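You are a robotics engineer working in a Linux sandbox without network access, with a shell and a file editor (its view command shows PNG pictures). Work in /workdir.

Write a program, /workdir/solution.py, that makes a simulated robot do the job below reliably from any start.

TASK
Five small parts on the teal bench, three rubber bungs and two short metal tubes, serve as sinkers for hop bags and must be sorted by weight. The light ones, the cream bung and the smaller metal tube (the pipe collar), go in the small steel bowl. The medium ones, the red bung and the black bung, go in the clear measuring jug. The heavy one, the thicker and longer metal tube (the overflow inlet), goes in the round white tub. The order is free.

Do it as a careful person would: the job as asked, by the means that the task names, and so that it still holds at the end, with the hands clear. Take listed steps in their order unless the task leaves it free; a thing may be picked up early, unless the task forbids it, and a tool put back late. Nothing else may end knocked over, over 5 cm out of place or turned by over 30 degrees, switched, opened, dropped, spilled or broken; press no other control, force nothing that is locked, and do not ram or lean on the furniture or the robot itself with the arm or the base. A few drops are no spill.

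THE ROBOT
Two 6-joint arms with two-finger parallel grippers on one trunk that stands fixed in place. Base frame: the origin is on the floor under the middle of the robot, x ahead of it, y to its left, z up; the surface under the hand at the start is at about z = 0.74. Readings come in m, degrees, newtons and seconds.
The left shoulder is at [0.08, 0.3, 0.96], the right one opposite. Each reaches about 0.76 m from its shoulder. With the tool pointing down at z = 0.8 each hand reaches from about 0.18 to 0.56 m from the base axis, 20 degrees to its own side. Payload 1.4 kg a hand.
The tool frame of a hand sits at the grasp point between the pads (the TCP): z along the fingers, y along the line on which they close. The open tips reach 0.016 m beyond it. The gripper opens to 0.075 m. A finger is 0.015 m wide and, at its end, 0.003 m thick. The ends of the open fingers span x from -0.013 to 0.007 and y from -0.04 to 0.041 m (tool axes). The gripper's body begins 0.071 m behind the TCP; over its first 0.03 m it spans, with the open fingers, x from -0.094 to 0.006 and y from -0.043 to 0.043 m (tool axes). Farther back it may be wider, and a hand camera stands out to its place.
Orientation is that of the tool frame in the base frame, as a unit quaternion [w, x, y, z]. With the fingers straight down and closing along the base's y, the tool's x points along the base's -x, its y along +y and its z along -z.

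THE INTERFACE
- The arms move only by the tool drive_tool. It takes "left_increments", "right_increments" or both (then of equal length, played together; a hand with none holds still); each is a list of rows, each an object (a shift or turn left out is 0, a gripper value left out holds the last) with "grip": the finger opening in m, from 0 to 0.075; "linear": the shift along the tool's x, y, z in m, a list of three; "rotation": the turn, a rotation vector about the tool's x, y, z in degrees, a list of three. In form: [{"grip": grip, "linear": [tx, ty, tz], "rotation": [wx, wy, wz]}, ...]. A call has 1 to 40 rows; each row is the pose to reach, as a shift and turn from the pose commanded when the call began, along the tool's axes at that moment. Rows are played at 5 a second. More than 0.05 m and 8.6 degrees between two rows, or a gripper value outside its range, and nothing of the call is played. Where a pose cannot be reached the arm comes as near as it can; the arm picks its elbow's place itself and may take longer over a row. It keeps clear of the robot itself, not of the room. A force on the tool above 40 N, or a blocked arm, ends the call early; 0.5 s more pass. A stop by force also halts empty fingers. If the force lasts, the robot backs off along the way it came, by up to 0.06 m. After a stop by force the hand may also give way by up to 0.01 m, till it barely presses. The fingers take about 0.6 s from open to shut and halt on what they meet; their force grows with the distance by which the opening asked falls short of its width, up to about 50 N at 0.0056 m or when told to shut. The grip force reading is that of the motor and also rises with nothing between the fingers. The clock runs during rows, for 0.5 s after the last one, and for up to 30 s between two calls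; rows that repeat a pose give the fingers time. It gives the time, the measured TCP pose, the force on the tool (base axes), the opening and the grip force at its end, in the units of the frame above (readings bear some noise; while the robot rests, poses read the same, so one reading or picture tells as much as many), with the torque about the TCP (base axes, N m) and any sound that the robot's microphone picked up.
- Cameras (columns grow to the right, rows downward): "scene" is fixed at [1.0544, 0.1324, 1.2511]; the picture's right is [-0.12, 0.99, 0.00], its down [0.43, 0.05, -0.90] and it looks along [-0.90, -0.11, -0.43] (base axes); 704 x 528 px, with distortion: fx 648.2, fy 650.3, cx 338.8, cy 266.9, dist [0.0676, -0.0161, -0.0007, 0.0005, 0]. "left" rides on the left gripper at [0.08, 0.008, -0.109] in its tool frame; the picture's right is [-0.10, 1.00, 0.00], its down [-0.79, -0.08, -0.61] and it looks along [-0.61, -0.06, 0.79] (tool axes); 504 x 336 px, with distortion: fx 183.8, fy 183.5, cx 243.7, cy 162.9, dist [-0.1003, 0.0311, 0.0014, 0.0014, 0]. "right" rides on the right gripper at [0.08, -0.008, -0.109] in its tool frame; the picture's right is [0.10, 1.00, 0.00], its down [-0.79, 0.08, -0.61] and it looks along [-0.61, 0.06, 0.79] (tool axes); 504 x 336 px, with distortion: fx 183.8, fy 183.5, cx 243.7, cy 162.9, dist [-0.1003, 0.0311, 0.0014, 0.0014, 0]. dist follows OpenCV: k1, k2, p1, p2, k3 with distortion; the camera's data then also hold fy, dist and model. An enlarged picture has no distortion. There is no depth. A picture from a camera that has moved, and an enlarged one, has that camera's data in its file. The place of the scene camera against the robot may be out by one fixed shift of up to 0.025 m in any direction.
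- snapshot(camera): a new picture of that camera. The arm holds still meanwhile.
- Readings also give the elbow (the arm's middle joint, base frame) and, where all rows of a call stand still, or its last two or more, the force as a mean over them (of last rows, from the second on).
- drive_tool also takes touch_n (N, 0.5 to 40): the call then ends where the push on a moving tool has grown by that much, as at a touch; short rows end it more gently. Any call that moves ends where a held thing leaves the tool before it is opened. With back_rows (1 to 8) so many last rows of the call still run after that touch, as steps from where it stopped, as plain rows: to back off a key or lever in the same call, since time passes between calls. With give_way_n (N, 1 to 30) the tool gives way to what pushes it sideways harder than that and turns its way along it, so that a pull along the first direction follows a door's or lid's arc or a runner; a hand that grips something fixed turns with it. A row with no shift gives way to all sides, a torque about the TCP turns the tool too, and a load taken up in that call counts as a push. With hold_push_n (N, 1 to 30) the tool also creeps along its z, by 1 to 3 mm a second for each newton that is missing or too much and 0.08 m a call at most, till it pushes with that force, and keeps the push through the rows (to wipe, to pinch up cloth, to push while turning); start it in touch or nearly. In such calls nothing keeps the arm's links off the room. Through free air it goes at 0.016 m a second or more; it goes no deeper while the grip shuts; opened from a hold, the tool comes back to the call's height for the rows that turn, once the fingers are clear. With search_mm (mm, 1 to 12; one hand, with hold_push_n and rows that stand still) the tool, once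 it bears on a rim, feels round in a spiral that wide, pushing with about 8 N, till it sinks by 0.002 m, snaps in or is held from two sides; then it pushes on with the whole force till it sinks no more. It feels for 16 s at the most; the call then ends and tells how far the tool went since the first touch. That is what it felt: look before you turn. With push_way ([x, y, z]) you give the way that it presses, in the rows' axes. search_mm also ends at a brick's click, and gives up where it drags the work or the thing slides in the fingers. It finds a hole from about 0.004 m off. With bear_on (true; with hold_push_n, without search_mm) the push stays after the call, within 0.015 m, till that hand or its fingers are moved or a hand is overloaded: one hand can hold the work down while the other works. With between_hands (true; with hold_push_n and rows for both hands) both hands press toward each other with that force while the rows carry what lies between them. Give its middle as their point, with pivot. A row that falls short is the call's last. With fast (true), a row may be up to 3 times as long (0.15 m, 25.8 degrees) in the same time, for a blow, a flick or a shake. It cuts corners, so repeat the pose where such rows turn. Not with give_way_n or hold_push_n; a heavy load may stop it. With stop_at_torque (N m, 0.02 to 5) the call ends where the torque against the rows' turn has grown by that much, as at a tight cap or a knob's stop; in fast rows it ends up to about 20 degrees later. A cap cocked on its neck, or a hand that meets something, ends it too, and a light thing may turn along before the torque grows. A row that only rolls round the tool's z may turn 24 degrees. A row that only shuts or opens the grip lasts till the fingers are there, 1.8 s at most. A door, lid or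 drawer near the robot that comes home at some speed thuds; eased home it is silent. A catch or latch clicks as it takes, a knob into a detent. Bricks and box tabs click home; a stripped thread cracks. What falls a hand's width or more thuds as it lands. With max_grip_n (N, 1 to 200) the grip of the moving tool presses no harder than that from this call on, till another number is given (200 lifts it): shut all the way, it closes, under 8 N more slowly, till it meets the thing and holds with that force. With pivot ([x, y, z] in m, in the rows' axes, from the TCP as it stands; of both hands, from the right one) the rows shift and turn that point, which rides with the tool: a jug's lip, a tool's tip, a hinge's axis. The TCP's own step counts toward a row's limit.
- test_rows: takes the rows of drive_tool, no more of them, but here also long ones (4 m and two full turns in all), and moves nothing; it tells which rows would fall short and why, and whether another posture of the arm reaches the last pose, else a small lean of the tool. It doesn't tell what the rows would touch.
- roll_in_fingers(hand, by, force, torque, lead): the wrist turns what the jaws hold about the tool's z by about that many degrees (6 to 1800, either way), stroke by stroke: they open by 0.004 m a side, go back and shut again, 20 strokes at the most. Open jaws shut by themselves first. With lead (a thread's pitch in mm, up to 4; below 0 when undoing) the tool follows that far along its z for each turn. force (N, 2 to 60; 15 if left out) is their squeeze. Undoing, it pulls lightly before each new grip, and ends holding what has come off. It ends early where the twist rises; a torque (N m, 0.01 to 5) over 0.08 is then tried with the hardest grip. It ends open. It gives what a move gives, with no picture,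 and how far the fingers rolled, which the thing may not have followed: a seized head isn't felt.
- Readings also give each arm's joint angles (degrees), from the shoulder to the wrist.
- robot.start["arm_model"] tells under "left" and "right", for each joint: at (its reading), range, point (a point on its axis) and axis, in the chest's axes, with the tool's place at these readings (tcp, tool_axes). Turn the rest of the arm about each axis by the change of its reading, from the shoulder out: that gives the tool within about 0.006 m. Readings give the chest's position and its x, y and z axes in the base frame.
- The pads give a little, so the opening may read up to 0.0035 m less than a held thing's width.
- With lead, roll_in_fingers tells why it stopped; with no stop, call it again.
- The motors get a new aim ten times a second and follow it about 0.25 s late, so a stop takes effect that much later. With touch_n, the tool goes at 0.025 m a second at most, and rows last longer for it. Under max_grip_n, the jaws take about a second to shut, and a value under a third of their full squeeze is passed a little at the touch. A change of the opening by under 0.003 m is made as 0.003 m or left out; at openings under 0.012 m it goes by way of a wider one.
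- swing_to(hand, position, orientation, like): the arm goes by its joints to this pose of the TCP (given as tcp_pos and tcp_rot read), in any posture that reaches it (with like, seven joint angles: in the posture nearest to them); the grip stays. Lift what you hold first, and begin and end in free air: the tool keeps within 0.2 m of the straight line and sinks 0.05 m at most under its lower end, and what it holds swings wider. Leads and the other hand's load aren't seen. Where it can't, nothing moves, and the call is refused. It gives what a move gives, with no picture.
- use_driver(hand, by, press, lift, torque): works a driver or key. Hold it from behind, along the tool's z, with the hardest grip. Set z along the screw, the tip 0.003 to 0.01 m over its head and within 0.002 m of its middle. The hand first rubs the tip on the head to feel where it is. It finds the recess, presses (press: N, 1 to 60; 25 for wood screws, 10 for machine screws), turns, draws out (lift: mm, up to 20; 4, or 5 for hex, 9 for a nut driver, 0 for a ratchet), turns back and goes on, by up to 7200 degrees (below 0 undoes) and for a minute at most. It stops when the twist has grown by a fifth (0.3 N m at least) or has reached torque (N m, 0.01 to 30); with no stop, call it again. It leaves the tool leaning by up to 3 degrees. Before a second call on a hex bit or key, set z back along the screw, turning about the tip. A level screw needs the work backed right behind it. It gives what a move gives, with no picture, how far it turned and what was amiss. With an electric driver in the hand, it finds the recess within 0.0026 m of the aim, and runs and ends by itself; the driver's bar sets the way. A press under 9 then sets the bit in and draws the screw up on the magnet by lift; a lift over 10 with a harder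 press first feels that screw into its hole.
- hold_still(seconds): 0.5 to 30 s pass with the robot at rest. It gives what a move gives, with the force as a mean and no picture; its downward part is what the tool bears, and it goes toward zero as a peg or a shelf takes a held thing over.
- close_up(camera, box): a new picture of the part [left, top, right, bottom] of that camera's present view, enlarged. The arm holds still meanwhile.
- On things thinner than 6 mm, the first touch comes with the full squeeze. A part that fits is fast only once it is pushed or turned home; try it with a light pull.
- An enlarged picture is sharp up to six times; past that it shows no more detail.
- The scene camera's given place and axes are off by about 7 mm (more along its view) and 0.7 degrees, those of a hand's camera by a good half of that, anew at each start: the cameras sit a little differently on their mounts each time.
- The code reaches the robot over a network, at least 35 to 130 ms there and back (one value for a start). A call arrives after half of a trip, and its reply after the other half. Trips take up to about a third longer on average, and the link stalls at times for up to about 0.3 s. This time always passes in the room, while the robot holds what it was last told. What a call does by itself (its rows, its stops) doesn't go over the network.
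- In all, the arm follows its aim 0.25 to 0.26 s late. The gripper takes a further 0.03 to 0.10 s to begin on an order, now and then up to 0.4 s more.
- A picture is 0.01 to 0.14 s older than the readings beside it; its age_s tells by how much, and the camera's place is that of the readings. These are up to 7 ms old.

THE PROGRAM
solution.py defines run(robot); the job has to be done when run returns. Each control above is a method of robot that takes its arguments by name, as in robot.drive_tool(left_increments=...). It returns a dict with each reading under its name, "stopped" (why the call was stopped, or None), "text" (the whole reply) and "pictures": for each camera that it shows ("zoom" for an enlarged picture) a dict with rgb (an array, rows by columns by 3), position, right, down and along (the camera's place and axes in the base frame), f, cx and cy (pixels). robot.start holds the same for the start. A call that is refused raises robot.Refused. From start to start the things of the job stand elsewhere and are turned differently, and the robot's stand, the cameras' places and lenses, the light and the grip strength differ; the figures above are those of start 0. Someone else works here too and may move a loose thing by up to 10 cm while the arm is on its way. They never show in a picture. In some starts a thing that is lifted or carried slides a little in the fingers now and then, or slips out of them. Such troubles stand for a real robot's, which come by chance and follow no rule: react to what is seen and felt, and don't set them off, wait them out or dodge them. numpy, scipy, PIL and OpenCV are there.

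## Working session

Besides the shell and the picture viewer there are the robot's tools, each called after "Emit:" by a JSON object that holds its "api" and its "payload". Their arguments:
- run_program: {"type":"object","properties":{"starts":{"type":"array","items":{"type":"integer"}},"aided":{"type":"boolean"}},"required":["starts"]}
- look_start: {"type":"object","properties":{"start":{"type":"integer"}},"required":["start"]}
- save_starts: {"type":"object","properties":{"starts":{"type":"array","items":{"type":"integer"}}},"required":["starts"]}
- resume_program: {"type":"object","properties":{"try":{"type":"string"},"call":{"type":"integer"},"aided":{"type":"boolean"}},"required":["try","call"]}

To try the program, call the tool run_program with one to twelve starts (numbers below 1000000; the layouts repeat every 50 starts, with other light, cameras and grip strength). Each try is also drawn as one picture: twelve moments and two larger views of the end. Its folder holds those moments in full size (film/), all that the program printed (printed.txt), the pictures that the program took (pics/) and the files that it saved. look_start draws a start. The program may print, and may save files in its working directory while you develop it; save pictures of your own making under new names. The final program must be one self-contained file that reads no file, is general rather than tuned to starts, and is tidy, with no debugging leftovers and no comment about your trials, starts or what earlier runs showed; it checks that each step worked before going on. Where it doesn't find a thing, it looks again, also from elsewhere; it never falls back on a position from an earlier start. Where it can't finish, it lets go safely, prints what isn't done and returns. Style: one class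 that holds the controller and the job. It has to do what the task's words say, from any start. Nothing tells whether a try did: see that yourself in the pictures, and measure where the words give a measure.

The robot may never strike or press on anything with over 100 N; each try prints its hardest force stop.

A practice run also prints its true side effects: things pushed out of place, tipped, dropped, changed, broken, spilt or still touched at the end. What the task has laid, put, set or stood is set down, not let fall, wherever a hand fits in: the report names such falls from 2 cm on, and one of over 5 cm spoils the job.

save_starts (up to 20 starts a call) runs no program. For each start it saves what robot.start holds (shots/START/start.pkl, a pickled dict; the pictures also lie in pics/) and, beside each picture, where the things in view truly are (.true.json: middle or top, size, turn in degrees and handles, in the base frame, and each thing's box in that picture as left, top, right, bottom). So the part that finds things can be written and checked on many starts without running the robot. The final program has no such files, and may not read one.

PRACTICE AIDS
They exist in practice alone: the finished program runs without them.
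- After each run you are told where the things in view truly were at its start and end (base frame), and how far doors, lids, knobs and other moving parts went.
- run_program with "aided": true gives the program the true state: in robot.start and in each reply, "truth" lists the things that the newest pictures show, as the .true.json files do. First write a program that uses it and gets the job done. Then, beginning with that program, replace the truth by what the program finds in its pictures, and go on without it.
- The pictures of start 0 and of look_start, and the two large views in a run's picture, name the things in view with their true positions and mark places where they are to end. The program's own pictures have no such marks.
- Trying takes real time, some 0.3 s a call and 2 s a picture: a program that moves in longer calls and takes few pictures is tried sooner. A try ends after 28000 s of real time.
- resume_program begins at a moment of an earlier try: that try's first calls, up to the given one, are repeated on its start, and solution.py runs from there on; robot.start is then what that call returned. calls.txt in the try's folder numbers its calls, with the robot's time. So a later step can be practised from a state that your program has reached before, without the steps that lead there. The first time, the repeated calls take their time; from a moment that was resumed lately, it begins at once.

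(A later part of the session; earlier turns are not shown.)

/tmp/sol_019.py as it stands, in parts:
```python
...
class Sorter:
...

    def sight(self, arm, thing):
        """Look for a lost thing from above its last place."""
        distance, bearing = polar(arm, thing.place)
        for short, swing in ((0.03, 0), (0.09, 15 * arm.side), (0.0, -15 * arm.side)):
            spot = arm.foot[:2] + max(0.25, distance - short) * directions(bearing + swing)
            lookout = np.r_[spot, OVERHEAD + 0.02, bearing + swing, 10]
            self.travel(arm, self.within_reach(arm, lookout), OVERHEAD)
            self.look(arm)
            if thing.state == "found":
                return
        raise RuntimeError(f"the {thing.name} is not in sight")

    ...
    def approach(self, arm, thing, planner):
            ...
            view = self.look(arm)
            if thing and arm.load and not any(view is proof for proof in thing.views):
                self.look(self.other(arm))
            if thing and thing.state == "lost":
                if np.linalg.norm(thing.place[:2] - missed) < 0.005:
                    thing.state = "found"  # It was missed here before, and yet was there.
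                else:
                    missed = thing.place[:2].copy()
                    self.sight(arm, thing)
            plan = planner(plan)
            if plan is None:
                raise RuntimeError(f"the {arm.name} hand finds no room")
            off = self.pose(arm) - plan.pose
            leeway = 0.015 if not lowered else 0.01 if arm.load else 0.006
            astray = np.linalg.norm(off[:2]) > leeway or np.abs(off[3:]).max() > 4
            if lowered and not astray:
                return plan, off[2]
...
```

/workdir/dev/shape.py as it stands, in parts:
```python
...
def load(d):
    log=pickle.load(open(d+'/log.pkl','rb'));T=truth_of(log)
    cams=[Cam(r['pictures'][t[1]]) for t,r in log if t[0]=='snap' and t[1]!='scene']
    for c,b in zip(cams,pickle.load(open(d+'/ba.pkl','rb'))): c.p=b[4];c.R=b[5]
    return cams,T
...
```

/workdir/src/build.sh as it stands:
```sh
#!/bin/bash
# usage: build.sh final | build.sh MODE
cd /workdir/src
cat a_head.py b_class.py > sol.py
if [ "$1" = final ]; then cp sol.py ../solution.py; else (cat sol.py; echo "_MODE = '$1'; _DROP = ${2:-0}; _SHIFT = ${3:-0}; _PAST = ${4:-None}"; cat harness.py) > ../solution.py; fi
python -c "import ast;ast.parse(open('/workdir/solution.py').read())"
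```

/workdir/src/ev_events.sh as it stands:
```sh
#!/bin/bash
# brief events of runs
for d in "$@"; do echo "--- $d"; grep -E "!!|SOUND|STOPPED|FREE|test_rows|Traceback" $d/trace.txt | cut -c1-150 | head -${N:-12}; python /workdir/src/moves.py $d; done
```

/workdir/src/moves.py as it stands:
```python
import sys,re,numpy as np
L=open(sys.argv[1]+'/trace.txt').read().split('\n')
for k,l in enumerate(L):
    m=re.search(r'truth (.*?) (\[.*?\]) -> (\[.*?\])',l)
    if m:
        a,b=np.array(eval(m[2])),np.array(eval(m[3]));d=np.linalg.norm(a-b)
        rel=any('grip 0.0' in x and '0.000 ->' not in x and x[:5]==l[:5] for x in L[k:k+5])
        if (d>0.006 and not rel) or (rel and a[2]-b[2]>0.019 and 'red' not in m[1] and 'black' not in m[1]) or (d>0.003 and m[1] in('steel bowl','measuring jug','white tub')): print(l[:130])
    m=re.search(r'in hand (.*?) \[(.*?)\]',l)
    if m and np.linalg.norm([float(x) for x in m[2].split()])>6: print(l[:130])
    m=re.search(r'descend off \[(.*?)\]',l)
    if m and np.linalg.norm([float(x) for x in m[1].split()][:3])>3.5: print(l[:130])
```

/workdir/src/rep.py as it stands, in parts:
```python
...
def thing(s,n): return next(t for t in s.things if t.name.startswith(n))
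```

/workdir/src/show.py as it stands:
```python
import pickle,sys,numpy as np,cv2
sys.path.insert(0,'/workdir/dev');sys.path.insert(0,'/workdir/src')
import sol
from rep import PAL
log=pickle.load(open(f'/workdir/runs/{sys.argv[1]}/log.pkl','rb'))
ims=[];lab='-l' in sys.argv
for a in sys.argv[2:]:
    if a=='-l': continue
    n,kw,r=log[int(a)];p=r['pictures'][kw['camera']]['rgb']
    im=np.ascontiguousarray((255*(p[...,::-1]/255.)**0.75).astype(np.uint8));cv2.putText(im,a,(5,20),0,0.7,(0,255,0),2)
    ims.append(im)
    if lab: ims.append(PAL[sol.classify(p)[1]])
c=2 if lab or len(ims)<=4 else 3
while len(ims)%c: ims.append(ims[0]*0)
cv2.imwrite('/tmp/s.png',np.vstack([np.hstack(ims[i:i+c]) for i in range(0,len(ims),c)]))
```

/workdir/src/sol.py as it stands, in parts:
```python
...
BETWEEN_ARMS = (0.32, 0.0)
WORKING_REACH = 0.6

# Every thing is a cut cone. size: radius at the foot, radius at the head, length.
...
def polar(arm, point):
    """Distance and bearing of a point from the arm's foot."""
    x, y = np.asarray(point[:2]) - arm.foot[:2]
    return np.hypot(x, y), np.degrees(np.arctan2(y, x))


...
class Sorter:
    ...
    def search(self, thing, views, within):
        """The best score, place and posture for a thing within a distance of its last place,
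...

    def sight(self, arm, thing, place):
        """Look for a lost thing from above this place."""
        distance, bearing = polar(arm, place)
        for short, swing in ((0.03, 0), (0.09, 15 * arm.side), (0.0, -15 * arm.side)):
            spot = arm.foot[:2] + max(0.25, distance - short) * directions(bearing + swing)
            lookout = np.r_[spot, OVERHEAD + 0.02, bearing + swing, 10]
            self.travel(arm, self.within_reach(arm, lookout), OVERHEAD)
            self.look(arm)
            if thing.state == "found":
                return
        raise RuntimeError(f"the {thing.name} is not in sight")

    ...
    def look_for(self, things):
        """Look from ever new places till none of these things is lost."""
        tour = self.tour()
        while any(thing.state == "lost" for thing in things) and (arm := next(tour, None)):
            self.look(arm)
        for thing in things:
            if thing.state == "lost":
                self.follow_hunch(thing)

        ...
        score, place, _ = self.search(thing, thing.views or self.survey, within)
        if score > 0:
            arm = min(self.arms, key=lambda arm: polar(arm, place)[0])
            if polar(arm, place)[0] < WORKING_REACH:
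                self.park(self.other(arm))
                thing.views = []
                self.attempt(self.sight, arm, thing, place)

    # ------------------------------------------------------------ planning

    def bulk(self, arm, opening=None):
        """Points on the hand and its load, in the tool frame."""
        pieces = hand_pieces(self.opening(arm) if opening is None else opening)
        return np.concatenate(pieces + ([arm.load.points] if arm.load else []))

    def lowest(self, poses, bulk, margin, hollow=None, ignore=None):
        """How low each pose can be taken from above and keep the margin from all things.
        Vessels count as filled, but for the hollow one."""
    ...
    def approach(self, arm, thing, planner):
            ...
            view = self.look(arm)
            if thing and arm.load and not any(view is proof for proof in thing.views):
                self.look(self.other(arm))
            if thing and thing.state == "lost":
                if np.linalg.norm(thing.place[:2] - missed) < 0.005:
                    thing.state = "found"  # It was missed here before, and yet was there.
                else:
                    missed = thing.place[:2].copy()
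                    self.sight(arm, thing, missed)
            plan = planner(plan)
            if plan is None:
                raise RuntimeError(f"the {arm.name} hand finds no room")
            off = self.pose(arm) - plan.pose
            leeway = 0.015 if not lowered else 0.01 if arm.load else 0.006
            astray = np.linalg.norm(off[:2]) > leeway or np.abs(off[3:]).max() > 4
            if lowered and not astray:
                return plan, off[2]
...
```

View /tmp/s.png

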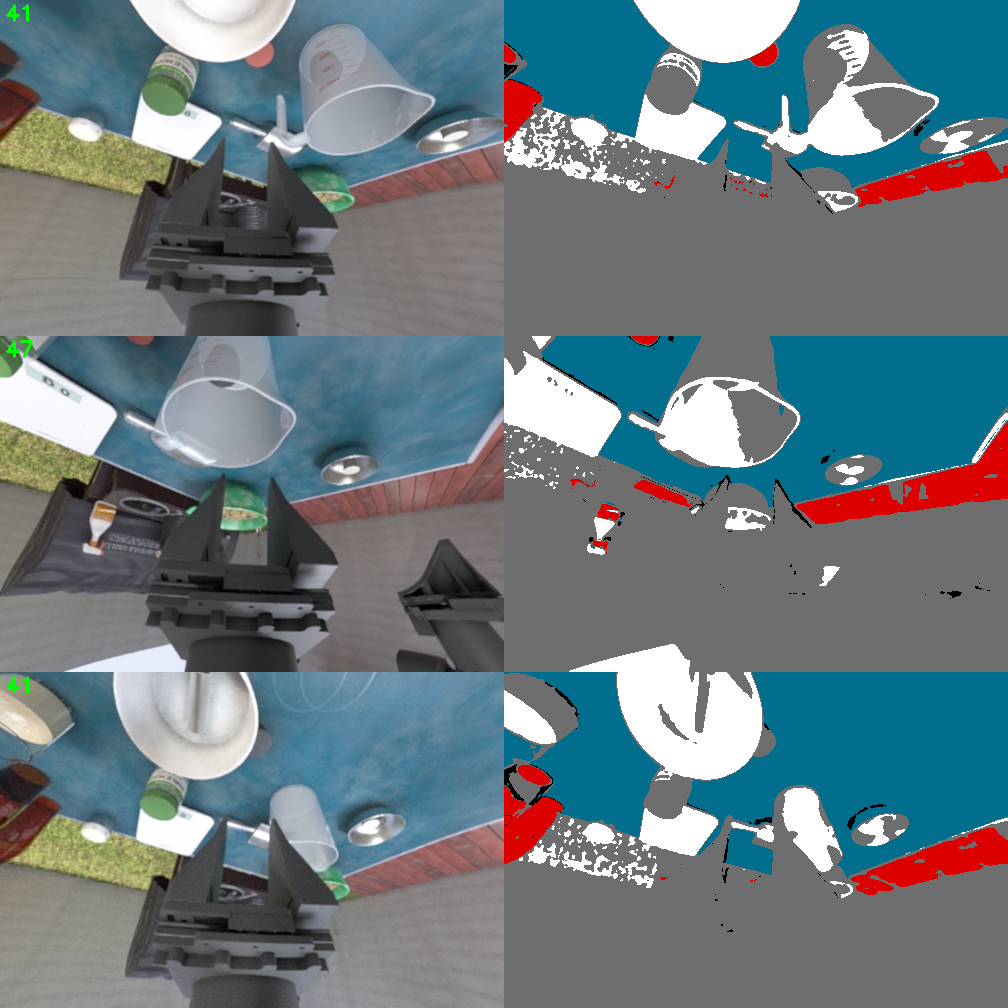

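```bash
cd /workdir; python - <<'EOF'
import glob,re,numpy as np
n=0;carries=0;events=[]
for f in sorted(glob.glob('runs/*/trace.txt')):
    t=open(f).read()
    if 'in hand' not in t: continue
    n+=1;last={};inj=False
    for l in t.split('\n'):
        if 'INJECTED DROP' in l: inj=True
        if 'choose_arm' in l: last={};inj=False
        m=re.search(r'in hand (\w+ \w+) \[(.*?)\] w ([\d.]+)',l)
        if m:
            e=np.array(m[2].split(),float)
            if m[1] not in last: carries+=1;last[m[1]]=e
            elif not inj and np.linalg.norm(e-last[m[1]])>5: events.append((f[5:-10],m[1],last[m[1]],e,m[3]))
        if 'slipped' in l and not inj: events.append((f,l))
print(n,'runs',carries,'carries')
for e in events: print(*e)
EOF
```

```text
65 runs 382 carries
011_start5 pipe collar [1. 1. 1.] [ 5. -3.  4.] 0.0168
011_start5 pipe collar [1. 1. 1.] [10. -1.  8.] 0.017
014_start11 cream bung [-1. -5. 37.] [ 275. -124.   63.] 0.0312
014_start11 cream bung [-1. -5. 37.] [ 1. -2.  1.] 0.0312
014_start14 red bung [ 0. -1.  0.] [2. 3. 3.] 0.0354
```

```bash
cd /workdir/src; python - <<'EOF'
def sub(path, pairs):
    s = open(path).read()
    for old, new in pairs:
        assert s.count(old) == 1, (path, s.count(old), old)
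        s = s.replace(old, new)
    open(path, 'w').write(s)
s=open('b_class.py').read()
i=s.index('''        for thing in things:
            if thing.state == "lost":
                self.follow_hunch''');j=s.index('''
    # ------------------------------------------------------------ planning''')
open('b_class.py','w').write(s[:i]+s[j:])
sub('b_class.py', [
('''    def sight(self, arm, thing, place):
        """Look for a lost thing from above this place."""
        distance, bearing = polar(arm, place)
''','''    def sight(self, arm, thing):
        """Look for a lost thing from above its last place."""
        distance, bearing = polar(arm, thing.place)
'''),
('self.sight(arm, thing, missed)','self.sight(arm, thing)')])
sub('a_head.py', [('WORKING_REACH = 0.6\n','')])
EOF
./build.sh work 0 0; diff /tmp/sol_019.py sol.py
```

```text
436,438c436,438
< def handle_gaps(views, jug):
<     """For each bearing from the jug, in steps of 5 degrees: the angle to the nearest
<     bearing at which the views leave room for its handle."""
---
> def handle_gaps(views, middle):
>     """For each bearing from the jug's middle, in steps of 5 degrees: the angle to the
>     nearest bearing at which the views leave room for its handle."""
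442c442
<     points[..., :2] = jug.place[:2] + directions(bearings)[:, None] * bar[:, :1]
---
>     points[..., :2] = middle + directions(bearings)[:, None] * bar[:, :1]
484a485,500
> def near_edge(views):
>     """The x from which on the views show teal bench."""
>     labels = np.array([labels_at(view, project(view, MAP[:, 200:-200])) for view in views])
>     teal, shown = (labels == TEAL).sum((0, 2)), (labels != UNKNOWN).sum((0, 2))
>     return MAP[np.argmax(teal > 0.5 * shown), 0, 0]
> 
> 
> def hide_floor(view, edge):
>     """Mark all that is seen short of the bench's near edge as telling nothing."""
>     pixels = np.indices(view.labels.shape)[::-1].reshape(2, -1).T
>     sights = cv2.undistortPoints(((pixels - view.centre) / view.focal)[:, None], np.eye(3),
>                                  np.array(view.distortion))[:, 0]
>     inward = np.cross([edge + 0.004, 0, BENCH] - view.place, [0, 1, 0]) @ view.axes
>     view.labels[(sights @ inward[:2] + inward[2] < 0).reshape(view.labels.shape)] = UNKNOWN
> 
> 
510c526
<         self.survey, self.views = [], []
---
>         self.survey, self.views, self.edge = [], [], None
727a744
>         self.edge = near_edge(views)
729a747
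>             hide_floor(view, self.edge)
749a768
>         hide_floor(view, self.edge)
809c828,830
<             thing.handle = handle_gaps(thing.views, thing)
---
>             moved = thing.origin is None or np.linalg.norm(place[:2] - thing.origin) > 0.012
>             thing.handle = (handle_gaps(thing.views, place[:2]) if moved
>                             else handle_gaps(self.survey, thing.origin))
857c878
<         _, bare, shown = sum(evidence(view, thing, places, posture).sum(-1)
---
>         borne, bare, _ = sum(evidence(view, thing, places, posture).sum(-1)
859c880
<         taken = np.maximum(0, 1 - bare / (shown + 0.2))
---
>         taken = (borne + 0.2) / (borne + bare + 0.2)
982,983c1003,1008
<         for k in np.argsort(costs)[:min(25, np.isfinite(costs).sum())]:
<             if not ask or self.allowed(arm, np.linspace(tops[k], poses[k], 4)):
---
>         # Room to spare toward the robot's body is worth a little extra cost.
>         tries = sorted((costs[k] - 400 * spare, k, spare)
>                        for k, spare in product(np.flatnonzero(np.isfinite(costs)), (0.006, 0)))
>         for _, k, spare in tries[:60]:
>             way_down = np.linspace(tops[k], poses[k] - [spare, 0, spare, 0, 0], 4)
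>             if not ask or self.allowed(arm, way_down):
1113c1138,1140
<             self.rise(arm)
---
>             lowered = not astray and self.pose(arm)[2] < plan.hover[2] + 0.03
>             if not lowered:
>                 self.rise(arm)
1116d1142
<             lowered = not astray and self.pose(arm)[2] < plan.hover[2] + 0.03
```

Emit:
{"api": "run_program", "payload": {"starts": [208,206,200,204,213,215,216,220,223,226], "aided": true}}

```text
start 208: the program ran to its end; ended at 324 s after 283 calls; force stops 0; side effects: none; picture: runs/025_start208/film.png
truly, at the start (base frame, m): pipe collar middle [0.36, 0.27, 0.749], turned -90.0 degrees; weighing bowl middle [0.486, 0.377, 0.763], turned -109.0 degrees; rubber bung middle [0.427, 0.132, 0.754], turned 144.0 degrees; rubber bung middle [0.348, 0.012, 0.754], turned 3.0 degrees; measuring jug middle [0.575, 0.06, 0.812], turned 0.0 degrees; rubber bung middle [0.233, 0.1, 0.754], turned 93.0 degrees; overflow inlet middle [0.35, -0.14, 0.753], turned -90.0 degrees; grist tub middle [0.504, -0.142, 0.783], turned -116.0 degrees; teaspoon middle [0.52, -0.47, 0.747], turned -85.0 degrees; yeast glass middle [0.645, -0.31, 0.79], turned -90.0 degrees; lid middle [0.675, -0.11, 0.829], turned -83.0 degrees; hop jar middle [0.675, -0.11, 0.786], turned -83.0 degrees; grain scoop middle [0.715, 0.13, 0.761], turned -87.0 degrees; lid middle [0.6, -0.64, 0.859], turned -102.0 degrees; malt jar middle [0.6, -0.64, 0.801], turned -102.0 degrees; kitchen scale tare button middle [0.764, -0.125, 0.759], slid to -0.0 (shut 0.0, open 0.002)
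truly, at the end (base frame, m): pipe collar middle [0.48, 0.397, 0.756], turned -75.0 degrees; weighing bowl middle [0.486, 0.377, 0.763], turned -109.0 degrees; rubber bung middle [0.489, 0.362, 0.761], turned -171.0 degrees; measuring jug middle [0.577, 0.058, 0.812], turned 0.0 degrees; overflow inlet middle [0.505, -0.144, 0.757], turned -75.0 degrees; grist tub middle [0.504, -0.142, 0.783], turned -116.0 degrees; teaspoon middle [0.52, -0.47, 0.747], turned -85.0 degrees; lid middle [0.6, -0.64, 0.859], turned -102.0 degrees; yeast glass middle [0.645, -0.31, 0.79], turned -90.0 degrees; malt jar middle [0.6, -0.64, 0.801], turned -102.0 degrees
truly, parts that move: kitchen scale tare button slides from 0 (shut) to 2 (open) mm: -0 at the start, -0 to -0 on the way, -0 at the end; left bench drawer slides from 0 (shut) to 340 (open) mm: 0 at the start, 0 to 0 on the way, 0 at the end; right bench drawer slides from 0 (shut) to 340 (open) mm: 0 at the start, 0 to 0 on the way, 0 at the end; middle bench drawer slides from 0 (shut) to 340 (open) mm: 0 at the start, 0 to 0 on the way, 0 at the end
calls 284 clock 323.9 cpu 57

start 206: the program ran to its end; ended at 348 s after 285 calls; force stops 0; side effects: none; picture: runs/025_start206/film.png
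truly, at the start (base frame, m): pipe collar middle [0.31, 0.27, 0.749], turned -90.0 degrees; weighing bowl middle [0.408, 0.407, 0.763], turned -96.0 degrees; rubber bung middle [0.274, 0.115, 0.754], turned -37.0 degrees; rubber bung middle [0.19, -0.084, 0.754], turned 100.0 degrees; measuring jug middle [0.488, 0.082, 0.812], turned -18.0 degrees; rubber bung middle [0.307, -0.049, 0.754], turned 54.0 degrees; overflow inlet middle [0.3, -0.14, 0.753], turned -90.0 degrees; grist tub middle [0.471, -0.114, 0.783], turned 17.0 degrees; yeast glass middle [0.595, -0.31, 0.79], turned -90.0 degrees; teaspoon middle [0.47, -0.47, 0.747], turned -85.0 degrees; lid middle [0.625, -0.11, 0.829], turned -83.0 degrees; grain scoop middle [0.665, 0.13, 0.761], turned -87.0 degrees; crown cap middle [0.64, -0.5, 0.743], turned -90.0 degrees; lid middle [0.55, -0.64, 0.859], turned -102.0 degrees; malt jar middle [0.55, -0.64, 0.801], turned -102.0 degrees; beer bottle middle [0.78, -0.38, 0.853], turned -67.0 degrees
truly, at the end (base frame, m): pipe collar middle [0.404, 0.425, 0.756], turned -75.0 degrees; weighing bowl middle [0.408, 0.407, 0.763], turned -96.0 degrees; rubber bung middle [0.412, 0.392, 0.761], turned 23.0 degrees; measuring jug middle [0.488, 0.082, 0.812], turned -18.0 degrees; overflow inlet middle [0.459, -0.124, 0.757], turned -60.0 degrees; grist tub middle [0.471, -0.114, 0.783], turned 17.0 degrees; teaspoon middle [0.47, -0.47, 0.747], turned -85.0 degrees; lid middle [0.55, -0.64, 0.859], turned -102.0 degrees; yeast glass middle [0.595, -0.31, 0.79], turned -90.0 degrees; malt jar middle [0.55, -0.64, 0.801], turned -102.0 degrees; crown cap middle [0.64, -0.5, 0.743], turned -90.0 degrees
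truly, parts that move: kitchen scale tare button slides from 0 (shut) to 2 (open) mm: -0 at the start, -0 to -0 on the way, -0 at the end; capper bell slides from 0 (shut) to 32 (open) mm: 0 at the start, 0 to 0 on the way, 0 at the end
calls 286 clock 348.3 cpu 64

start 200: the program ran to its end; ended at 343 s after 297 calls; force stops 0; side effects: none; picture: runs/025_start200/film.png
truly, at the start (base frame, m): pipe collar middle [0.31, 0.27, 0.749], turned -90.0 degrees; weighing bowl middle [0.445, 0.331, 0.763], turned -166.0 degrees; rubber bung middle [0.327, 0.199, 0.754], turned 122.0 degrees; rubber bung middle [0.197, -0.086, 0.754], turned -31.0 degrees; measuring jug middle [0.523, 0.073, 0.812], turned 100.0 degrees; rubber bung middle [0.272, 0.108, 0.754], turned 48.0 degrees; overflow inlet middle [0.3, -0.14, 0.753], turned -90.0 degrees; grist tub middle [0.478, -0.131, 0.783], turned -169.0 degrees; yeast glass middle [0.595, -0.31, 0.79], turned -90.0 degrees; teaspoon middle [0.47, -0.47, 0.747], turned -85.0 degrees; lid middle [0.625, -0.11, 0.829], turned -83.0 degrees; hop jar middle [0.625, -0.11, 0.786], turned -83.0 degrees; grain scoop middle [0.665, 0.13, 0.761], turned -87.0 degrees; lid middle [0.55, -0.64, 0.859], turned -102.0 degrees; kitchen scale tare button middle [0.714, -0.125, 0.759], slid to -0.0 (shut 0.0, open 0.002); malt jar middle [0.55, -0.64, 0.801], turned -102.0 degrees
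truly, at the end (base frame, m): pipe collar middle [0.444, 0.348, 0.756], turned -92.0 degrees; weighing bowl middle [0.445, 0.331, 0.763], turned -166.0 degrees; rubber bung middle [0.445, 0.315, 0.761], turned 135.0 degrees; measuring jug middle [0.524, 0.073, 0.812], turned 100.0 degrees; overflow inlet middle [0.464, -0.138, 0.757], turned -75.0 degrees; grist tub middle [0.478, -0.131, 0.783], turned -169.0 degrees; teaspoon middle [0.47, -0.47, 0.747], turned -85.0 degrees; lid middle [0.55, -0.64, 0.859], turned -102.0 degrees; yeast glass middle [0.595, -0.31, 0.79], turned -90.0 degrees; malt jar middle [0.55, -0.64, 0.801], turned -102.0 degrees; crown cap middle [0.64, -0.44, 0.743], turned -90.0 degrees; crown cap middle [0.64, -0.5, 0.743], turned -90.0 degrees
truly, parts that move: kitchen scale tare button slides from 0 (shut) to 2 (open) mm: -0 at the start, -0 to -0 on the way, -0 at the end
calls 298 clock 343.1 cpu 66

start 204: the program ran to its end; ended at 352 s after 300 calls; force stops 0; side effects: none; picture: runs/025_start204/film.png
truly, at the start (base frame, m): pipe collar middle [0.36, 0.22, 0.749], turned -90.0 degrees; weighing bowl middle [0.438, 0.339, 0.763], turned 39.0 degrees; rubber bung middle [0.429, 0.101, 0.754], turned 155.0 degrees; rubber bung middle [0.24, -0.131, 0.754], turned -109.0 degrees; measuring jug middle [0.565, 0.057, 0.812], turned -101.0 degrees; rubber bung middle [0.244, -0.001, 0.754], turned 13.0 degrees; overflow inlet middle [0.35, -0.19, 0.753], turned -90.0 degrees; grist tub middle [0.473, -0.309, 0.783], turned 93.0 degrees; yeast glass middle [0.645, -0.36, 0.79], turned -90.0 degrees; teaspoon middle [0.52, -0.52, 0.747], turned -85.0 degrees; lid middle [0.675, -0.16, 0.829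], turned -83.0 degrees; hop jar middle [0.675, -0.16, 0.786], turned -83.0 degrees; crown cap middle [0.69, -0.49, 0.743], turned -90.0 degrees; grain scoop middle [0.715, 0.08, 0.761], turned -87.0 degrees; crown cap middle [0.69, -0.55, 0.743], turned -90.0 degrees; kitchen scale tare button middle [0.764, -0.175, 0.759], slid to -0.0 (shut 0.0, open 0.002)
truly, at the end (base frame, m): pipe collar middle [0.438, 0.359, 0.756], turned -91.0 degrees; weighing bowl middle [0.438, 0.339, 0.763], turned 39.0 degrees; rubber bung middle [0.438, 0.323, 0.761], turned -175.0 degrees; measuring jug middle [0.567, 0.056, 0.812], turned -101.0 degrees; grist tub middle [0.473, -0.309, 0.783], turned 93.0 degrees; teaspoon middle [0.52, -0.52, 0.747], turned -85.0 degrees; middle bench drawer middle [0.4, -0.24, 0.628], slid to 0.0 (shut 0.0, open 0.34); yeast glass middle [0.645, -0.36, 0.79], turned -90.0 degrees; lid middle [0.6, -0.69, 0.859], turned -102.0 degrees; malt jar middle [0.6, -0.69, 0.801], turned -102.0 degrees
truly, parts that move: kitchen scale tare button slides from 0 (shut) to 2 (open) mm: -0 at the start, -0 to -0 on the way, -0 at the end; middle bench drawer slides from 0 (shut) to 340 (open) mm: 0 at the start, 0 to 0 on the way, 0 at the end; left bench drawer slides from 0 (shut) to 340 (open) mm: 0 at the start, 0 to 0 on the way, 0 at the end
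calls 301 clock 352.4 cpu 78

start 213: the program ran to its end; ended at 334 s after 290 calls; force stops 0; side effects: none; picture: runs/025_start213/film.png
truly, at the start (base frame, m): pipe collar middle [0.36, 0.27, 0.749], turned -90.0 degrees; weighing bowl middle [0.46, 0.392, 0.763], turned 0.0 degrees; rubber bung middle [0.304, 0.211, 0.754], turned 74.0 degrees; rubber bung middle [0.429, 0.032, 0.754], turned 40.0 degrees; measuring jug middle [0.599, 0.115, 0.812], turned 91.0 degrees; rubber bung middle [0.431, 0.126, 0.754], turned 95.0 degrees; overflow inlet middle [0.35, -0.14, 0.753], turned -90.0 degrees; grist tub middle [0.514, -0.117, 0.783], turned 98.0 degrees; teaspoon middle [0.52, -0.47, 0.747], turned -85.0 degrees; yeast glass middle [0.645, -0.31, 0.79], turned -90.0 degrees; lid middle [0.675, -0.11, 0.829], turned -83.0 degrees; hop jar middle [0.675, -0.11, 0.786], turned -83.0 degrees; crown cap middle [0.69, -0.44, 0.743], turned -90.0 degrees; crown cap middle [0.69, -0.5, 0.743], turned -90.0 degrees; grain scoop middle [0.715, 0.13, 0.761], turned -87.0 degrees; lid middle [0.6, -0.64, 0.859], turned -102.0 degrees
truly, at the end (base frame, m): pipe collar middle [0.453, 0.407, 0.756], turned -77.0 degrees; weighing bowl middle [0.46, 0.392, 0.763], turned 0.0 degrees; rubber bung middle [0.464, 0.376, 0.761], turned 104.0 degrees; measuring jug middle [0.603, 0.113, 0.812], turned 91.0 degrees; overflow inlet middle [0.515, -0.119, 0.757], turned -75.0 degrees; grist tub middle [0.514, -0.117, 0.783], turned 98.0 degrees; teaspoon middle [0.52, -0.47, 0.747], turned -85.0 degrees; lid middle [0.6, -0.64, 0.859], turned -102.0 degrees; yeast glass middle [0.645, -0.31, 0.79], turned -90.0 degrees; malt jar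 middle [0.6, -0.64, 0.801], turned -102.0 degrees
truly, parts that move: kitchen scale tare button slides from 0 (shut) to 2 (open) mm: -0 at the start, -0 to -0 on the way, -0 at the end
calls 291 clock 333.7 cpu 60

start 215: the program ran to its end; ended at 369 s after 301 calls; force stops 0; side effects: none; picture: runs/025_start215/film.png
truly, at the start (base frame, m): pipe collar middle [0.36, 0.27, 0.749], turned -90.0 degrees; weighing bowl middle [0.524, 0.366, 0.763], turned 161.0 degrees; rubber bung middle [0.27, 0.202, 0.754], turned 148.0 degrees; rubber bung middle [0.453, 0.017, 0.754], turned 83.0 degrees; measuring jug middle [0.549, 0.156, 0.812], turned -162.0 degrees; rubber bung middle [0.338, 0.047, 0.754], turned 30.0 degrees; overflow inlet middle [0.35, -0.14, 0.753], turned -90.0 degrees; grist tub middle [0.493, -0.199, 0.783], turned -99.0 degrees; teaspoon middle [0.52, -0.47, 0.747], turned -85.0 degrees; yeast glass middle [0.645, -0.31, 0.79], turned -90.0 degrees; lid middle [0.675, -0.11, 0.829], turned -83.0 degrees; hop jar middle [0.675, -0.11, 0.786], turned -83.0 degrees; crown cap middle [0.69, -0.5, 0.743], turned -90.0 degrees; grain scoop middle [0.715, 0.13, 0.761], turned -87.0 degrees; lid middle [0.6, -0.64, 0.859], turned -102.0 degrees; malt jar middle [0.6, -0.64, 0.801], turned -102.0 degrees
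truly, at the end (base frame, m): pipe collar middle [0.525, 0.348, 0.756], turned -86.0 degrees; weighing bowl middle [0.524, 0.366, 0.763], turned 161.0 degrees; rubber bung middle [0.521, 0.381, 0.761], turned -153.0 degrees; measuring jug middle [0.553, 0.154, 0.812], turned -162.0 degrees; overflow inlet middle [0.493, -0.203, 0.757], turned -75.0 degrees; grist tub middle [0.493, -0.199, 0.783], turned -99.0 degrees; teaspoon middle [0.52, -0.47, 0.747], turned -85.0 degrees; lid middle [0.6, -0.64, 0.859], turned -102.0 degrees; yeast glass middle [0.645, -0.31, 0.79], turned -90.0 degrees; malt jar middle [0.6, -0.64, 0.801], turned -102.0 degrees
truly, parts that move: kitchen scale tare button slides from 0 (shut) to 2 (open) mm: -0 at the start, -0 to -0 on the way, -0 at the end; left bench drawer slides from 0 (shut) to 340 (open) mm: 0 at the start, 0 to 0 on the way, 0 at the end
calls 302 clock 369.2 cpu 69

start 216: the program ran to its end; ended at 340 s after 285 calls; force stops 0; side effects: none; picture: runs/025_start216/film.png
truly, at the start (base frame, m): pipe collar middle [0.36, 0.22, 0.749], turned -90.0 degrees; weighing bowl middle [0.553, 0.321, 0.763], turned 130.0 degrees; rubber bung middle [0.36, 0.149, 0.754], turned -32.0 degrees; rubber bung middle [0.391, -0.085, 0.754], turned 172.0 degrees; measuring jug middle [0.524, 0.033, 0.812], turned -119.0 degrees; rubber bung middle [0.322, 0.039, 0.754], turned 27.0 degrees; overflow inlet middle [0.35, -0.19, 0.753], turned -90.0 degrees; grist tub middle [0.526, -0.186, 0.783], turned -103.0 degrees; left bench drawer middle [0.4, 0.21, 0.628], slid to 0.0 (shut 0.0, open 0.34); yeast glass middle [0.645, -0.36, 0.79], turned -90.0 degrees; teaspoon middle [0.52,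 -0.52, 0.747], turned -85.0 degrees; lid middle [0.675, -0.16, 0.829], turned -83.0 degrees; hop jar middle [0.675, -0.16, 0.786], turned -83.0 degrees; grain scoop middle [0.715, 0.08, 0.761], turned -87.0 degrees; crown cap middle [0.69, -0.55, 0.743], turned -90.0 degrees; lid middle [0.6, -0.69, 0.859], turned -102.0 degrees
truly, at the end (base frame, m): pipe collar middle [0.552, 0.343, 0.756], turned -89.0 degrees; weighing bowl middle [0.553, 0.321, 0.763], turned 130.0 degrees; rubber bung middle [0.552, 0.305, 0.761], turned -1.0 degrees; measuring jug middle [0.528, 0.031, 0.812], turned -119.0 degrees; overflow inlet middle [0.528, -0.186, 0.757], turned -75.0 degrees; grist tub middle [0.526, -0.186, 0.783], turned -103.0 degrees; teaspoon middle [0.52, -0.52, 0.747], turned -85.0 degrees; middle bench drawer middle [0.4, -0.24, 0.628], slid to 0.0 (shut 0.0, open 0.34); yeast glass middle [0.645, -0.36, 0.79], turned -90.0 degrees; left bench drawer middle [0.4, 0.21, 0.628], slid to 0.0 (shut 0.0, open 0.34); lid middle [0.6, -0.69, 0.859], turned -102.0 degrees; malt jar middle [0.6, -0.69, 0.801], turned -102.0 degrees
truly, parts that move: left bench drawer slides from 0 (shut) to 340 (open) mm: 0 at the start, 0 to 0 on the way, 0 at the end; kitchen scale tare button slides from 0 (shut) to 2 (open) mm: -0 at the start, -0 to -0 on the way, -0 at the end; middle bench drawer slides from 0 (shut) to 340 (open) mm: 0 at the start, 0 to 0 on the way, 0 at the end
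calls 286 clock 339.8 cpu 67

start 220: the program ran to its end; ended at 335 s after 292 calls; force stops 0; side effects: none; picture: runs/025_start220/film.png
truly, at the start (base frame, m): pipe collar middle [0.41, 0.22, 0.749], turned -90.0 degrees; weighing bowl middle [0.576, 0.36, 0.763], turned -15.0 degrees; rubber bung middle [0.355, 0.094, 0.754], turned 21.0 degrees; rubber bung middle [0.292, -0.06, 0.754], turned 58.0 degrees; measuring jug middle [0.579, 0.057, 0.812], turned 111.0 degrees; rubber bung middle [0.367, -0.039, 0.754], turned -127.0 degrees; overflow inlet middle [0.4, -0.19, 0.753], turned -90.0 degrees; grist tub middle [0.555, -0.228, 0.783], turned 88.0 degrees; yeast glass middle [0.695, -0.36, 0.79], turned -90.0 degrees; teaspoon middle [0.57, -0.52, 0.747], turned -85.0 degrees; lid middle [0.725, -0.16, 0.829], turned -83.0 degrees; hop jar middle [0.725, -0.16, 0.786], turned -83.0 degrees; crown cap middle [0.74, -0.49, 0.743], turned -90.0 degrees; crown cap middle [0.74, -0.55, 0.743], turned -90.0 degrees; grain scoop middle [0.765, 0.08, 0.761], turned -87.0 degrees
truly, at the end (base frame, m): pipe collar middle [0.576, 0.382, 0.756], turned -90.0 degrees; weighing bowl middle [0.576, 0.36, 0.763], turned -15.0 degrees; rubber bung middle [0.576, 0.343, 0.761], turned 50.0 degrees; measuring jug middle [0.58, 0.056, 0.812], turned 111.0 degrees; grist tub middle [0.555, -0.228, 0.783], turned 88.0 degrees; teaspoon middle [0.57, -0.52, 0.747], turned -85.0 degrees; middle bench drawer middle [0.45, -0.24, 0.628], slid to 0.0 (shut 0.0, open 0.34); left bench drawer middle [0.45, 0.21, 0.628], slid to 0.0 (shut 0.0, open 0.34); yeast glass middle [0.695, -0.36, 0.79], turned -90.0 degrees
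truly, parts that move: middle bench drawer slides from 0 (shut) to 340 (open) mm: 0 at the start, 0 to 0 on the way, 0 at the end; left bench drawer slides from 0 (shut) to 340 (open) mm: 0 at the start, 0 to 0 on the way, 0 at the end; kitchen scale tare button slides from 0 (shut) to 2 (open) mm: -0 at the start, -0 to -0 on the way, -0 at the end
Setback: the left arm has no clear way.
calls 293 clock 335.2 cpu 66

start 223: the program ran to its end; ended at 338 s after 298 calls; force stops 0; side effects: none; picture: runs/025_start223/film.png
truly, at the start (base frame, m): pipe collar middle [0.41, 0.27, 0.749], turned -90.0 degrees; weighing bowl middle [0.603, 0.305, 0.763], turned -4.0 degrees; rubber bung middle [0.322, 0.142, 0.754], turned -106.0 degrees; rubber bung middle [0.438, -0.023, 0.754], turned 49.0 degrees; measuring jug middle [0.62, 0.097, 0.812], turned 67.0 degrees; rubber bung middle [0.459, 0.111, 0.754], turned 140.0 degrees; overflow inlet middle [0.4, -0.14, 0.753], turned -90.0 degrees; grist tub middle [0.502, -0.262, 0.783], turned 8.0 degrees; left bench drawer middle [0.45, 0.26, 0.628], slid to 0.0 (shut 0.0, open 0.34); middle bench drawer middle [0.45, -0.19, 0.628], slid to 0.0 (shut 0.0, open 0.34); teaspoon middle [0.57, -0.47, 0.747], turned -85.0 degrees; yeast glass middle [0.695, -0.31, 0.79], turned -90.0 degrees; lid middle [0.725, -0.11, 0.829], turned -83.0 degrees; hop jar middle [0.725, -0.11, 0.786], turned -83.0 degrees; crown cap middle [0.74, -0.5, 0.743], turned -90.0 degrees; grain scoop middle [0.765, 0.13, 0.761], turned -87.0 degrees
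truly, at the end (base frame, m): pipe collar middle [0.604, 0.322, 0.756], turned -93.0 degrees; weighing bowl middle [0.603, 0.305, 0.763], turned -4.0 degrees; rubber bung middle [0.604, 0.288, 0.761], turned -75.0 degrees; measuring jug middle [0.622, 0.097, 0.812], turned 67.0 degrees; overflow inlet middle [0.502, -0.262, 0.757], turned -91.0 degrees; grist tub middle [0.502, -0.262, 0.783], turned 8.0 degrees; teaspoon middle [0.57, -0.47, 0.747], turned -85.0 degrees; left bench drawer middle [0.45, 0.26, 0.628], slid to 0.0 (shut 0.0, open 0.34); right bench drawer middle [0.45, -0.64, 0.628], slid to 0.0 (shut 0.0, open 0.34); middle bench drawer middle [0.45, -0.19, 0.628], slid to 0.0 (shut 0.0, open 0.34); lid middle [0.65, -0.64, 0.859], turned -102.0 degrees
truly, parts that move: left bench drawer slides from 0 (shut) to 340 (open) mm: 0 at the start, 0 to 0 on the way, 0 at the end; middle bench drawer slides from 0 (shut) to 340 (open) mm: 0 at the start, 0 to 0 on the way, 0 at the end; right bench drawer slides from 0 (shut) to 340 (open) mm: 0 at the start, 0 to 0 on the way, 0 at the end; kitchen scale tare button slides from 0 (shut) to 2 (open) mm: -0 at the start, -0 to -0 on the way, -0 at the end
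calls 299 clock 338.3 cpu 63

start 226: the program ran to its end; ended at 349 s after 292 calls; force stops 0; side effects: none; picture: runs/025_start226/film.png
truly, at the start (base frame, m): pipe collar middle [0.41, 0.22, 0.749], turned -90.0 degrees; weighing bowl middle [0.638, 0.359, 0.763], turned 172.0 degrees; rubber bung middle [0.419, 0.093, 0.754], turned -104.0 degrees; rubber bung middle [0.436, -0.115, 0.754], turned -176.0 degrees; measuring jug middle [0.61, 0.033, 0.812], turned 15.0 degrees; rubber bung middle [0.402, 0.008, 0.754], turned 26.0 degrees; overflow inlet middle [0.4, -0.19, 0.753], turned -90.0 degrees; grist tub middle [0.543, -0.242, 0.783], turned -167.0 degrees; middle bench drawer middle [0.45, -0.24, 0.628], slid to 0.0 (shut 0.0, open 0.34); yeast glass middle [0.695, -0.36, 0.79], turned -90.0 degrees; teaspoon middle [0.57, -0.52, 0.747], turned -85.0 degrees; lid middle [0.725, -0.16, 0.829], turned -83.0 degrees; hop jar middle [0.725, -0.16, 0.786], turned -83.0 degrees; crown cap middle [0.74, -0.49, 0.743], turned -90.0 degrees; grain scoop middle [0.765, 0.08, 0.761], turned -87.0 degrees
truly, at the end (base frame, m): pipe collar middle [0.637, 0.38, 0.756], turned -90.0 degrees; weighing bowl middle [0.638, 0.359, 0.763], turned 172.0 degrees; rubber bung middle [0.638, 0.343, 0.761], turned -75.0 degrees; measuring jug middle [0.611, 0.032, 0.812], turned 15.0 degrees; grist tub middle [0.543, -0.242, 0.783], turned -167.0 degrees; teaspoon middle [0.57, -0.52, 0.747], turned -85.0 degrees; middle bench drawer middle [0.45, -0.24, 0.628], slid to 0.0 (shut 0.0, open 0.34); left bench drawer middle [0.45, 0.21, 0.628], slid to 0.0 (shut 0.0, open 0.34)
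truly, parts that move: middle bench drawer slides from 0 (shut) to 340 (open) mm: 0 at the start, 0 to 0 on the way, 0 at the end; left bench drawer slides from 0 (shut) to 340 (open) mm: 0 at the start, 0 to 0 on the way, 0 at the end; kitchen scale tare button slides from 0 (shut) to 2 (open) mm: -0 at the start, -0 to -0 on the way, -0 at the end
calls 293 clock 349.3 cpu 63
```

```bash
cd /workdir; sed -n 1,14p runs/025_start220/trace.txt | cut -c1-200 | grep -v search; grep -n -B3 -A1 "clear way" runs/025_start220/trace.txt | cut -c1-200; python - <<'EOF'
import pickle,glob,numpy as np
for f in sorted(glob.glob('runs/025_*/log.pkl')):
    T={}
    for n,k,r in pickle.load(open(f,'rb')):
        for o in r.get('truth',[]):
            T[{36:'cream',42:'red',48:'black'}.get(round(max(o['size'])*1000)) if o['name']=='rubber bung' else o['name']]=np.array(o['centre'])
    print(f[9:17],' '.join('%s %.0f z%.3f'%(p[:5],1000*np.linalg.norm((T[p]-T[v])[:2]),T[p][2]) for p,v in [('cream','weighing bowl'),('pipe collar','weighing bowl'),('overflow inlet','grist tub'),('black','measuring jug'),('red','measuring jug')]))
EOF
N=4 src/ev_events.sh runs/025_* | cut -c1-170
```

```text
[ 40 t=  47.8] calibrate left tips 2 dq [-0.3  0.3 -0.7 -5.3  0.1  1.2] mount [ 1.5  1.3 -1.5] right tips 2 dq [-0.5  0.4 -0.6  2.1 -0.7 -4. ] mount [ 0.6 -0.5 -4.4]
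   white.+3,-3 steel.+3,+1 measu.+3,-1 black.+1,-0 red.+2,-0 cream.+2,+0 overf.+2,-0 pipe.+3,+1
   white tub[ 0.558 -0.231  0.   ] steel bowl[0.579 0.361 0.   ] measuring jug[0.587 0.042 0.   ] black bung[ 0.368 -0.039  0.   ] red bung[ 0.294 -0.06   0.   ] cream bung[0.357 0.094 0.   ] overflow
[ 40 t=  47.8] choose_arm === cream bung [0.357 0.094 0.   ] upright left pitch 30.0 (0.5s)
[ 41 t=  58.3] grip 0.075 -> 0.075 0.1N (0.0s)
[ 44 t=  62.6] look l [  0.352   0.097   0.929 -30.323  29.539] stray 0.8mm 0.19 tied | white.+3,-3 steel*+3,+1 measu*+3,-1 black*+1,+0 red*+2,-0 cream*+2,+1 overf*+3,-1 pipe*+3,+2 (0.6s)
start200 cream 16 z0.761 pipe  17 z0.756 overf 16 z0.757 black 15 z0.758 red 39 z0.787
start204 cream 16 z0.761 pipe  20 z0.756 overf 1 z0.757 black 16 z0.758 red 16 z0.786
start206 cream 16 z0.761 pipe  18 z0.756 overf 16 z0.757 black 6 z0.758 red 2 z0.786
start208 cream 15 z0.761 pipe  21 z0.756 overf 2 z0.757 black 4 z0.758 red 14 z0.786
start213 cream 16 z0.761 pipe  17 z0.756 overf 2 z0.757 black 23 z0.758 red 13 z0.786
start215 cream 15 z0.761 pipe  18 z0.756 overf 4 z0.757 black 31 z0.758 red 18 z0.769
start216 cream 16 z0.761 pipe  22 z0.756 overf 2 z0.757 black 22 z0.758 red 24 z0.786
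start220 cream 17 z0.761 pipe  22 z0.756 overf 1 z0.757 black 24 z0.758 red 35 z0.787
start223 cream 17 z0.761 pipe  17 z0.756 overf 0 z0.757 black 19 z0.758 red 30 z0.791
start226 cream 16 z0.761 pipe  21 z0.756 overf 3 z0.757 black 18 z0.758 red 15 z0.785
--- runs/025_start200
[219 t= 246.5] look l [  0.532   0.055   0.864 -30.084  34.994] stray 0.4mm 0.06 FREE | white*+1,-4 steel.-1,+2 measu*+1,+1 red.-1,-3 (0.3s)
[230 t= 259.2]    test_rows: left hand would fall short: row 1, 2, 3, 4, 5, 6, 7, 8, 9, 10, 11, 12, 13, 14, 15, 16 (row 1: the arm would meet the robo
[243 t= 271.0] look l [ 0.193 -0.089  0.764 -0.011 -0.131] stray 0.0mm 0.00 FREE | white.+2,-4 steel.-1,+2 measu.+1,+0 red.-1,-4 (0.3s)
[179 t= 210.7]       truth black bung [0.272, 0.108, 0.754] -> [0.328, 0.075, 0.754] 48.0 0
[181 t= 210.7]       truth black bung [0.33, 0.074, 0.754] -> [0.343, 0.067, 0.754] 49.0 0
--- runs/025_start204
[176 t= 215.6]    test_rows: left hand would fall short: row 16 (row 16: the arm would meet the robot's body; short by 0.012 m and 0.0 degrees; no cle
[177 t= 215.6]    test_rows: left hand would fall short: row 11, 12, 13, 14, 15, 16 (row 11: the arm would meet the robot's body; short by 0.009 m and
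[178 t= 215.6]    test_rows: left hand would fall short: row 16 (row 16: the arm would meet the robot's body; short by 0.018 m and 0.0 degrees; no cle
[179 t= 215.6]    test_rows: left hand would fall short: row 16 (row 16: the arm would meet the robot's body; short by 0.011 m and 0.0 degrees; no cle
--- runs/025_start206
[215 t= 256.7]    SOUND: ['heard: thud']
[235 t= 277.6] look l [ 0.187 -0.086  0.764 -0.166  0.065] stray 0.0mm 0.00 FREE | white.+2,-4 steel.+1,+2 measu.+2,-0 red.+0,-1 (0.3s)
--- runs/025_start208
[176 t= 203.9]    test_rows: left hand would fall short: row 16 (row 16: the arm would meet the robot's body; short by 0.025 m and 0.0 degrees; no cle
[177 t= 203.9]    test_rows: left hand would fall short: row 11, 12, 13, 14, 15, 16 (row 11: the arm would meet the robot's body; short by 0.021 m and
[198 t= 225.7] look l [  0.567   0.052   0.957 -29.708  40.062] stray 0.3mm 0.13 FREE | white*+0,-3 steel.+0,+1 measu*+1,-1 red.+0,-0 (0.3s)
[209 t= 235.2] look l [  0.57    0.053   0.866 -30.176  39.745] stray 0.8mm 0.09 FREE | white*+0,-3 steel.+0,+1 measu*+1,-1 red.+0,-0 (0.3s)
--- runs/025_start213
[198 t= 228.8] look l [  0.612   0.093   0.962 -15.511  50.341] stray 0.0mm 0.00 FREE | white.+1,-4 steel.+1,+1 measu.+2,-2 red.+0,-1 (0.2s)
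[218 t= 247.0] look l [  0.615   0.094   0.872 -15.069  50.03 ] stray 1.0mm 0.20 FREE | white.+0,-4 steel.+1,+1 measu.+2,-2 red.+0,-1 (0.3s)
[222 t= 251.2]    SOUND: ['heard: thud']
[224 t= 252.7] look l [  0.615   0.095   0.938 -15.012  50.68 ] stray 0.0mm 0.00 FREE | white.-0,-3 steel.+1,+1 measu.-0,-1 red.+0,-1 (0.2s)
--- runs/025_start215
[213 t= 252.2]    SOUND: ['heard: thud']
[213 t= 252.2]       truth measuring jug [0.549, 0.156, 0.812] -> [0.553, 0.154, 0.812] -162.0 0
[224 t= 265.0]       truth red bung [0.453, 0.017, 0.754] -> [0.479, 0.062, 0.754] 90.0 0
--- runs/025_start216
[214 t= 250.1]       truth measuring jug [0.524, 0.033, 0.812] -> [0.528, 0.031, 0.812] -119.0 0
--- runs/025_start220
[196 t= 227.2] look l [  0.595   0.034   0.961 -29.98   54.782] stray 0.0mm 0.00 FREE | white*+3,-2 steel.+4,+1 measu.+3,-0 red.+2,-1 (0.2s)
[209 t= 238.1] look l [  0.601   0.036   0.876 -29.996  54.918] stray 0.8mm 0.18 FREE | white.+3,-2 steel.+4,+1 measu.+3,-0 red.+2,-1 (0.3s)
[213 t= 242.2]    SOUND: ['heard: thud']
[215 t= 243.7] look l [  0.601   0.035   0.918 -30.147  54.023] stray 0.0mm 0.00 FREE | white? steel.+4,+1 measu? red.+2,-1 (0.4s)
[229 t= 263.3]       truth red bung [0.292, -0.06, 0.754] -> [0.297, -0.139, 0.754] 70.0 0
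[230 t= 263.3]       truth red bung [0.297, -0.139, 0.754] -> [0.297, -0.148, 0.754] 70.0 0
--- runs/025_start223
[203 t= 232.3] look l [  0.627   0.077   0.964 -15.213  55.451] stray 0.7mm 0.24 FREE | white.+3,-3 steel.+2,+1 measu.+3,-1 red.+2,-1 (0.3s)
[227 t= 254.6]    SOUND: ['heard: thud']
--- runs/025_start226
[208 t= 246.0] look l [  0.6     0.025   0.967 -30.209  50.915] stray 0.0mm 0.00 FREE | white*+2,-2 steel.+0,+2 measu.+2,-0 red.+2,+0 (0.2s)
[223 t= 259.7]    SOUND: ['heard: thud']
[225 t= 261.2] look l [  0.605   0.026   0.92  -29.849  49.418] stray 0.6mm 0.16 FREE | white*+2,-2 steel.+0,+2 measu.+1,+1 red.+2,+0 (0.3s)
```

```bash
cd /workdir; grep -E "^\[(209|21[0-9]|22[0-9]) " runs/025_start220/trace.txt | cut -c1-200; grep -c "truth.*-> " runs/021_start121/trace.txt; python src/moves.py runs/021_start121; python src/show.py 025_start220 215 -l
```

```text
[209 t= 238.1] look l [  0.601   0.036   0.876 -29.996  54.918] stray 0.8mm 0.18 FREE | white.+3,-2 steel.+4,+1 measu.+3,-0 red.+2,-1 (0.3s)
[210 t= 238.1] look r [ 0.29  -0.418  0.963  4.868 10.605] stray 0.7mm 0.12 tied | white*+3,-2 steel.+4,+1 measu*+3,-0 red*+2,-1 (0.7s)
[211 t= 238.1] plan_release [  0.6     0.036   0.877 -30.     55.   ] hover 0.950 open 0.057 cost 87.9 (0.5s)
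[212 t= 240.9] grip 0.000 -> 0.042 27.0N (0.0s)
[213 t= 242.2]       truth black bung [0.602, 0.035, 0.87] -> [0.601, 0.045, 0.758] -140.0 0
[213 t= 242.2]    SOUND: ['heard: thud']
[213 t= 242.2] grip 0.057 -> 0.057 0.1N (0.0s)
[215 t= 243.7] search white tub views 1 within 0.12 score 0.47 [ 0.559 -0.243  0.   ] upright (0.0s)
[215 t= 243.7] search measuring jug views 1 within 0.12 score 0.14 [0.596 0.038 0.   ] upright (0.1s)
[215 t= 243.7] look l [  0.601   0.035   0.918 -30.147  54.023] stray 0.0mm 0.00 FREE | white? steel.+4,+1 measu? red.+2,-1 (0.4s)
[215 t= 243.7] search black bung views 1 within 0.15 score -inf [0.605 0.033 0.004] upright (0.0s)
[219 t= 249.2] search white tub views 1 within 0.12 score 0.71 [ 0.56  -0.234  0.   ] upright (0.1s)
[219 t= 249.2] search measuring jug views 1 within 0.12 score 0.65 [0.592 0.038 0.   ] upright (0.0s)
[219 t= 249.2] look l [ 0.364  0.298  0.954 -0.497  0.914] stray 0.8mm 0.31 tied | white*+5,-6 steel*+4,+1 measu*+7,-4 red*+2,-1 (0.9s)
[219 t= 249.2] choose_arm === red bung [ 0.294 -0.061  0.   ] upright right pitch 15 (0.6s)
[222 t= 254.5] grip 0.075 -> 0.075 0.1N (0.0s)
[225 t= 259.0] search white tub views 2 within 0.012 score 0.75 [ 0.559 -0.231  0.   ] upright (0.0s)
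[225 t= 259.0] look r [ 0.291 -0.066  0.929 44.851  9.889] stray 0.9mm 0.04 tied | white*+4,-3 steel.+4,+1 measu.+7,-4 red*+2,-1 (0.5s)
[226 t= 259.0] plan_grasp [ 0.292 -0.062  0.763 45.    10.   ] hover 0.822 open 0.067 cost 0.2 (0.3s)
[227 t= 261.3] grip 0.067 -> 0.067 0.1N (0.0s)
[229 t= 263.3]       truth red bung [0.292, -0.06, 0.754] -> [0.297, -0.139, 0.754] 70.0 0
6
```

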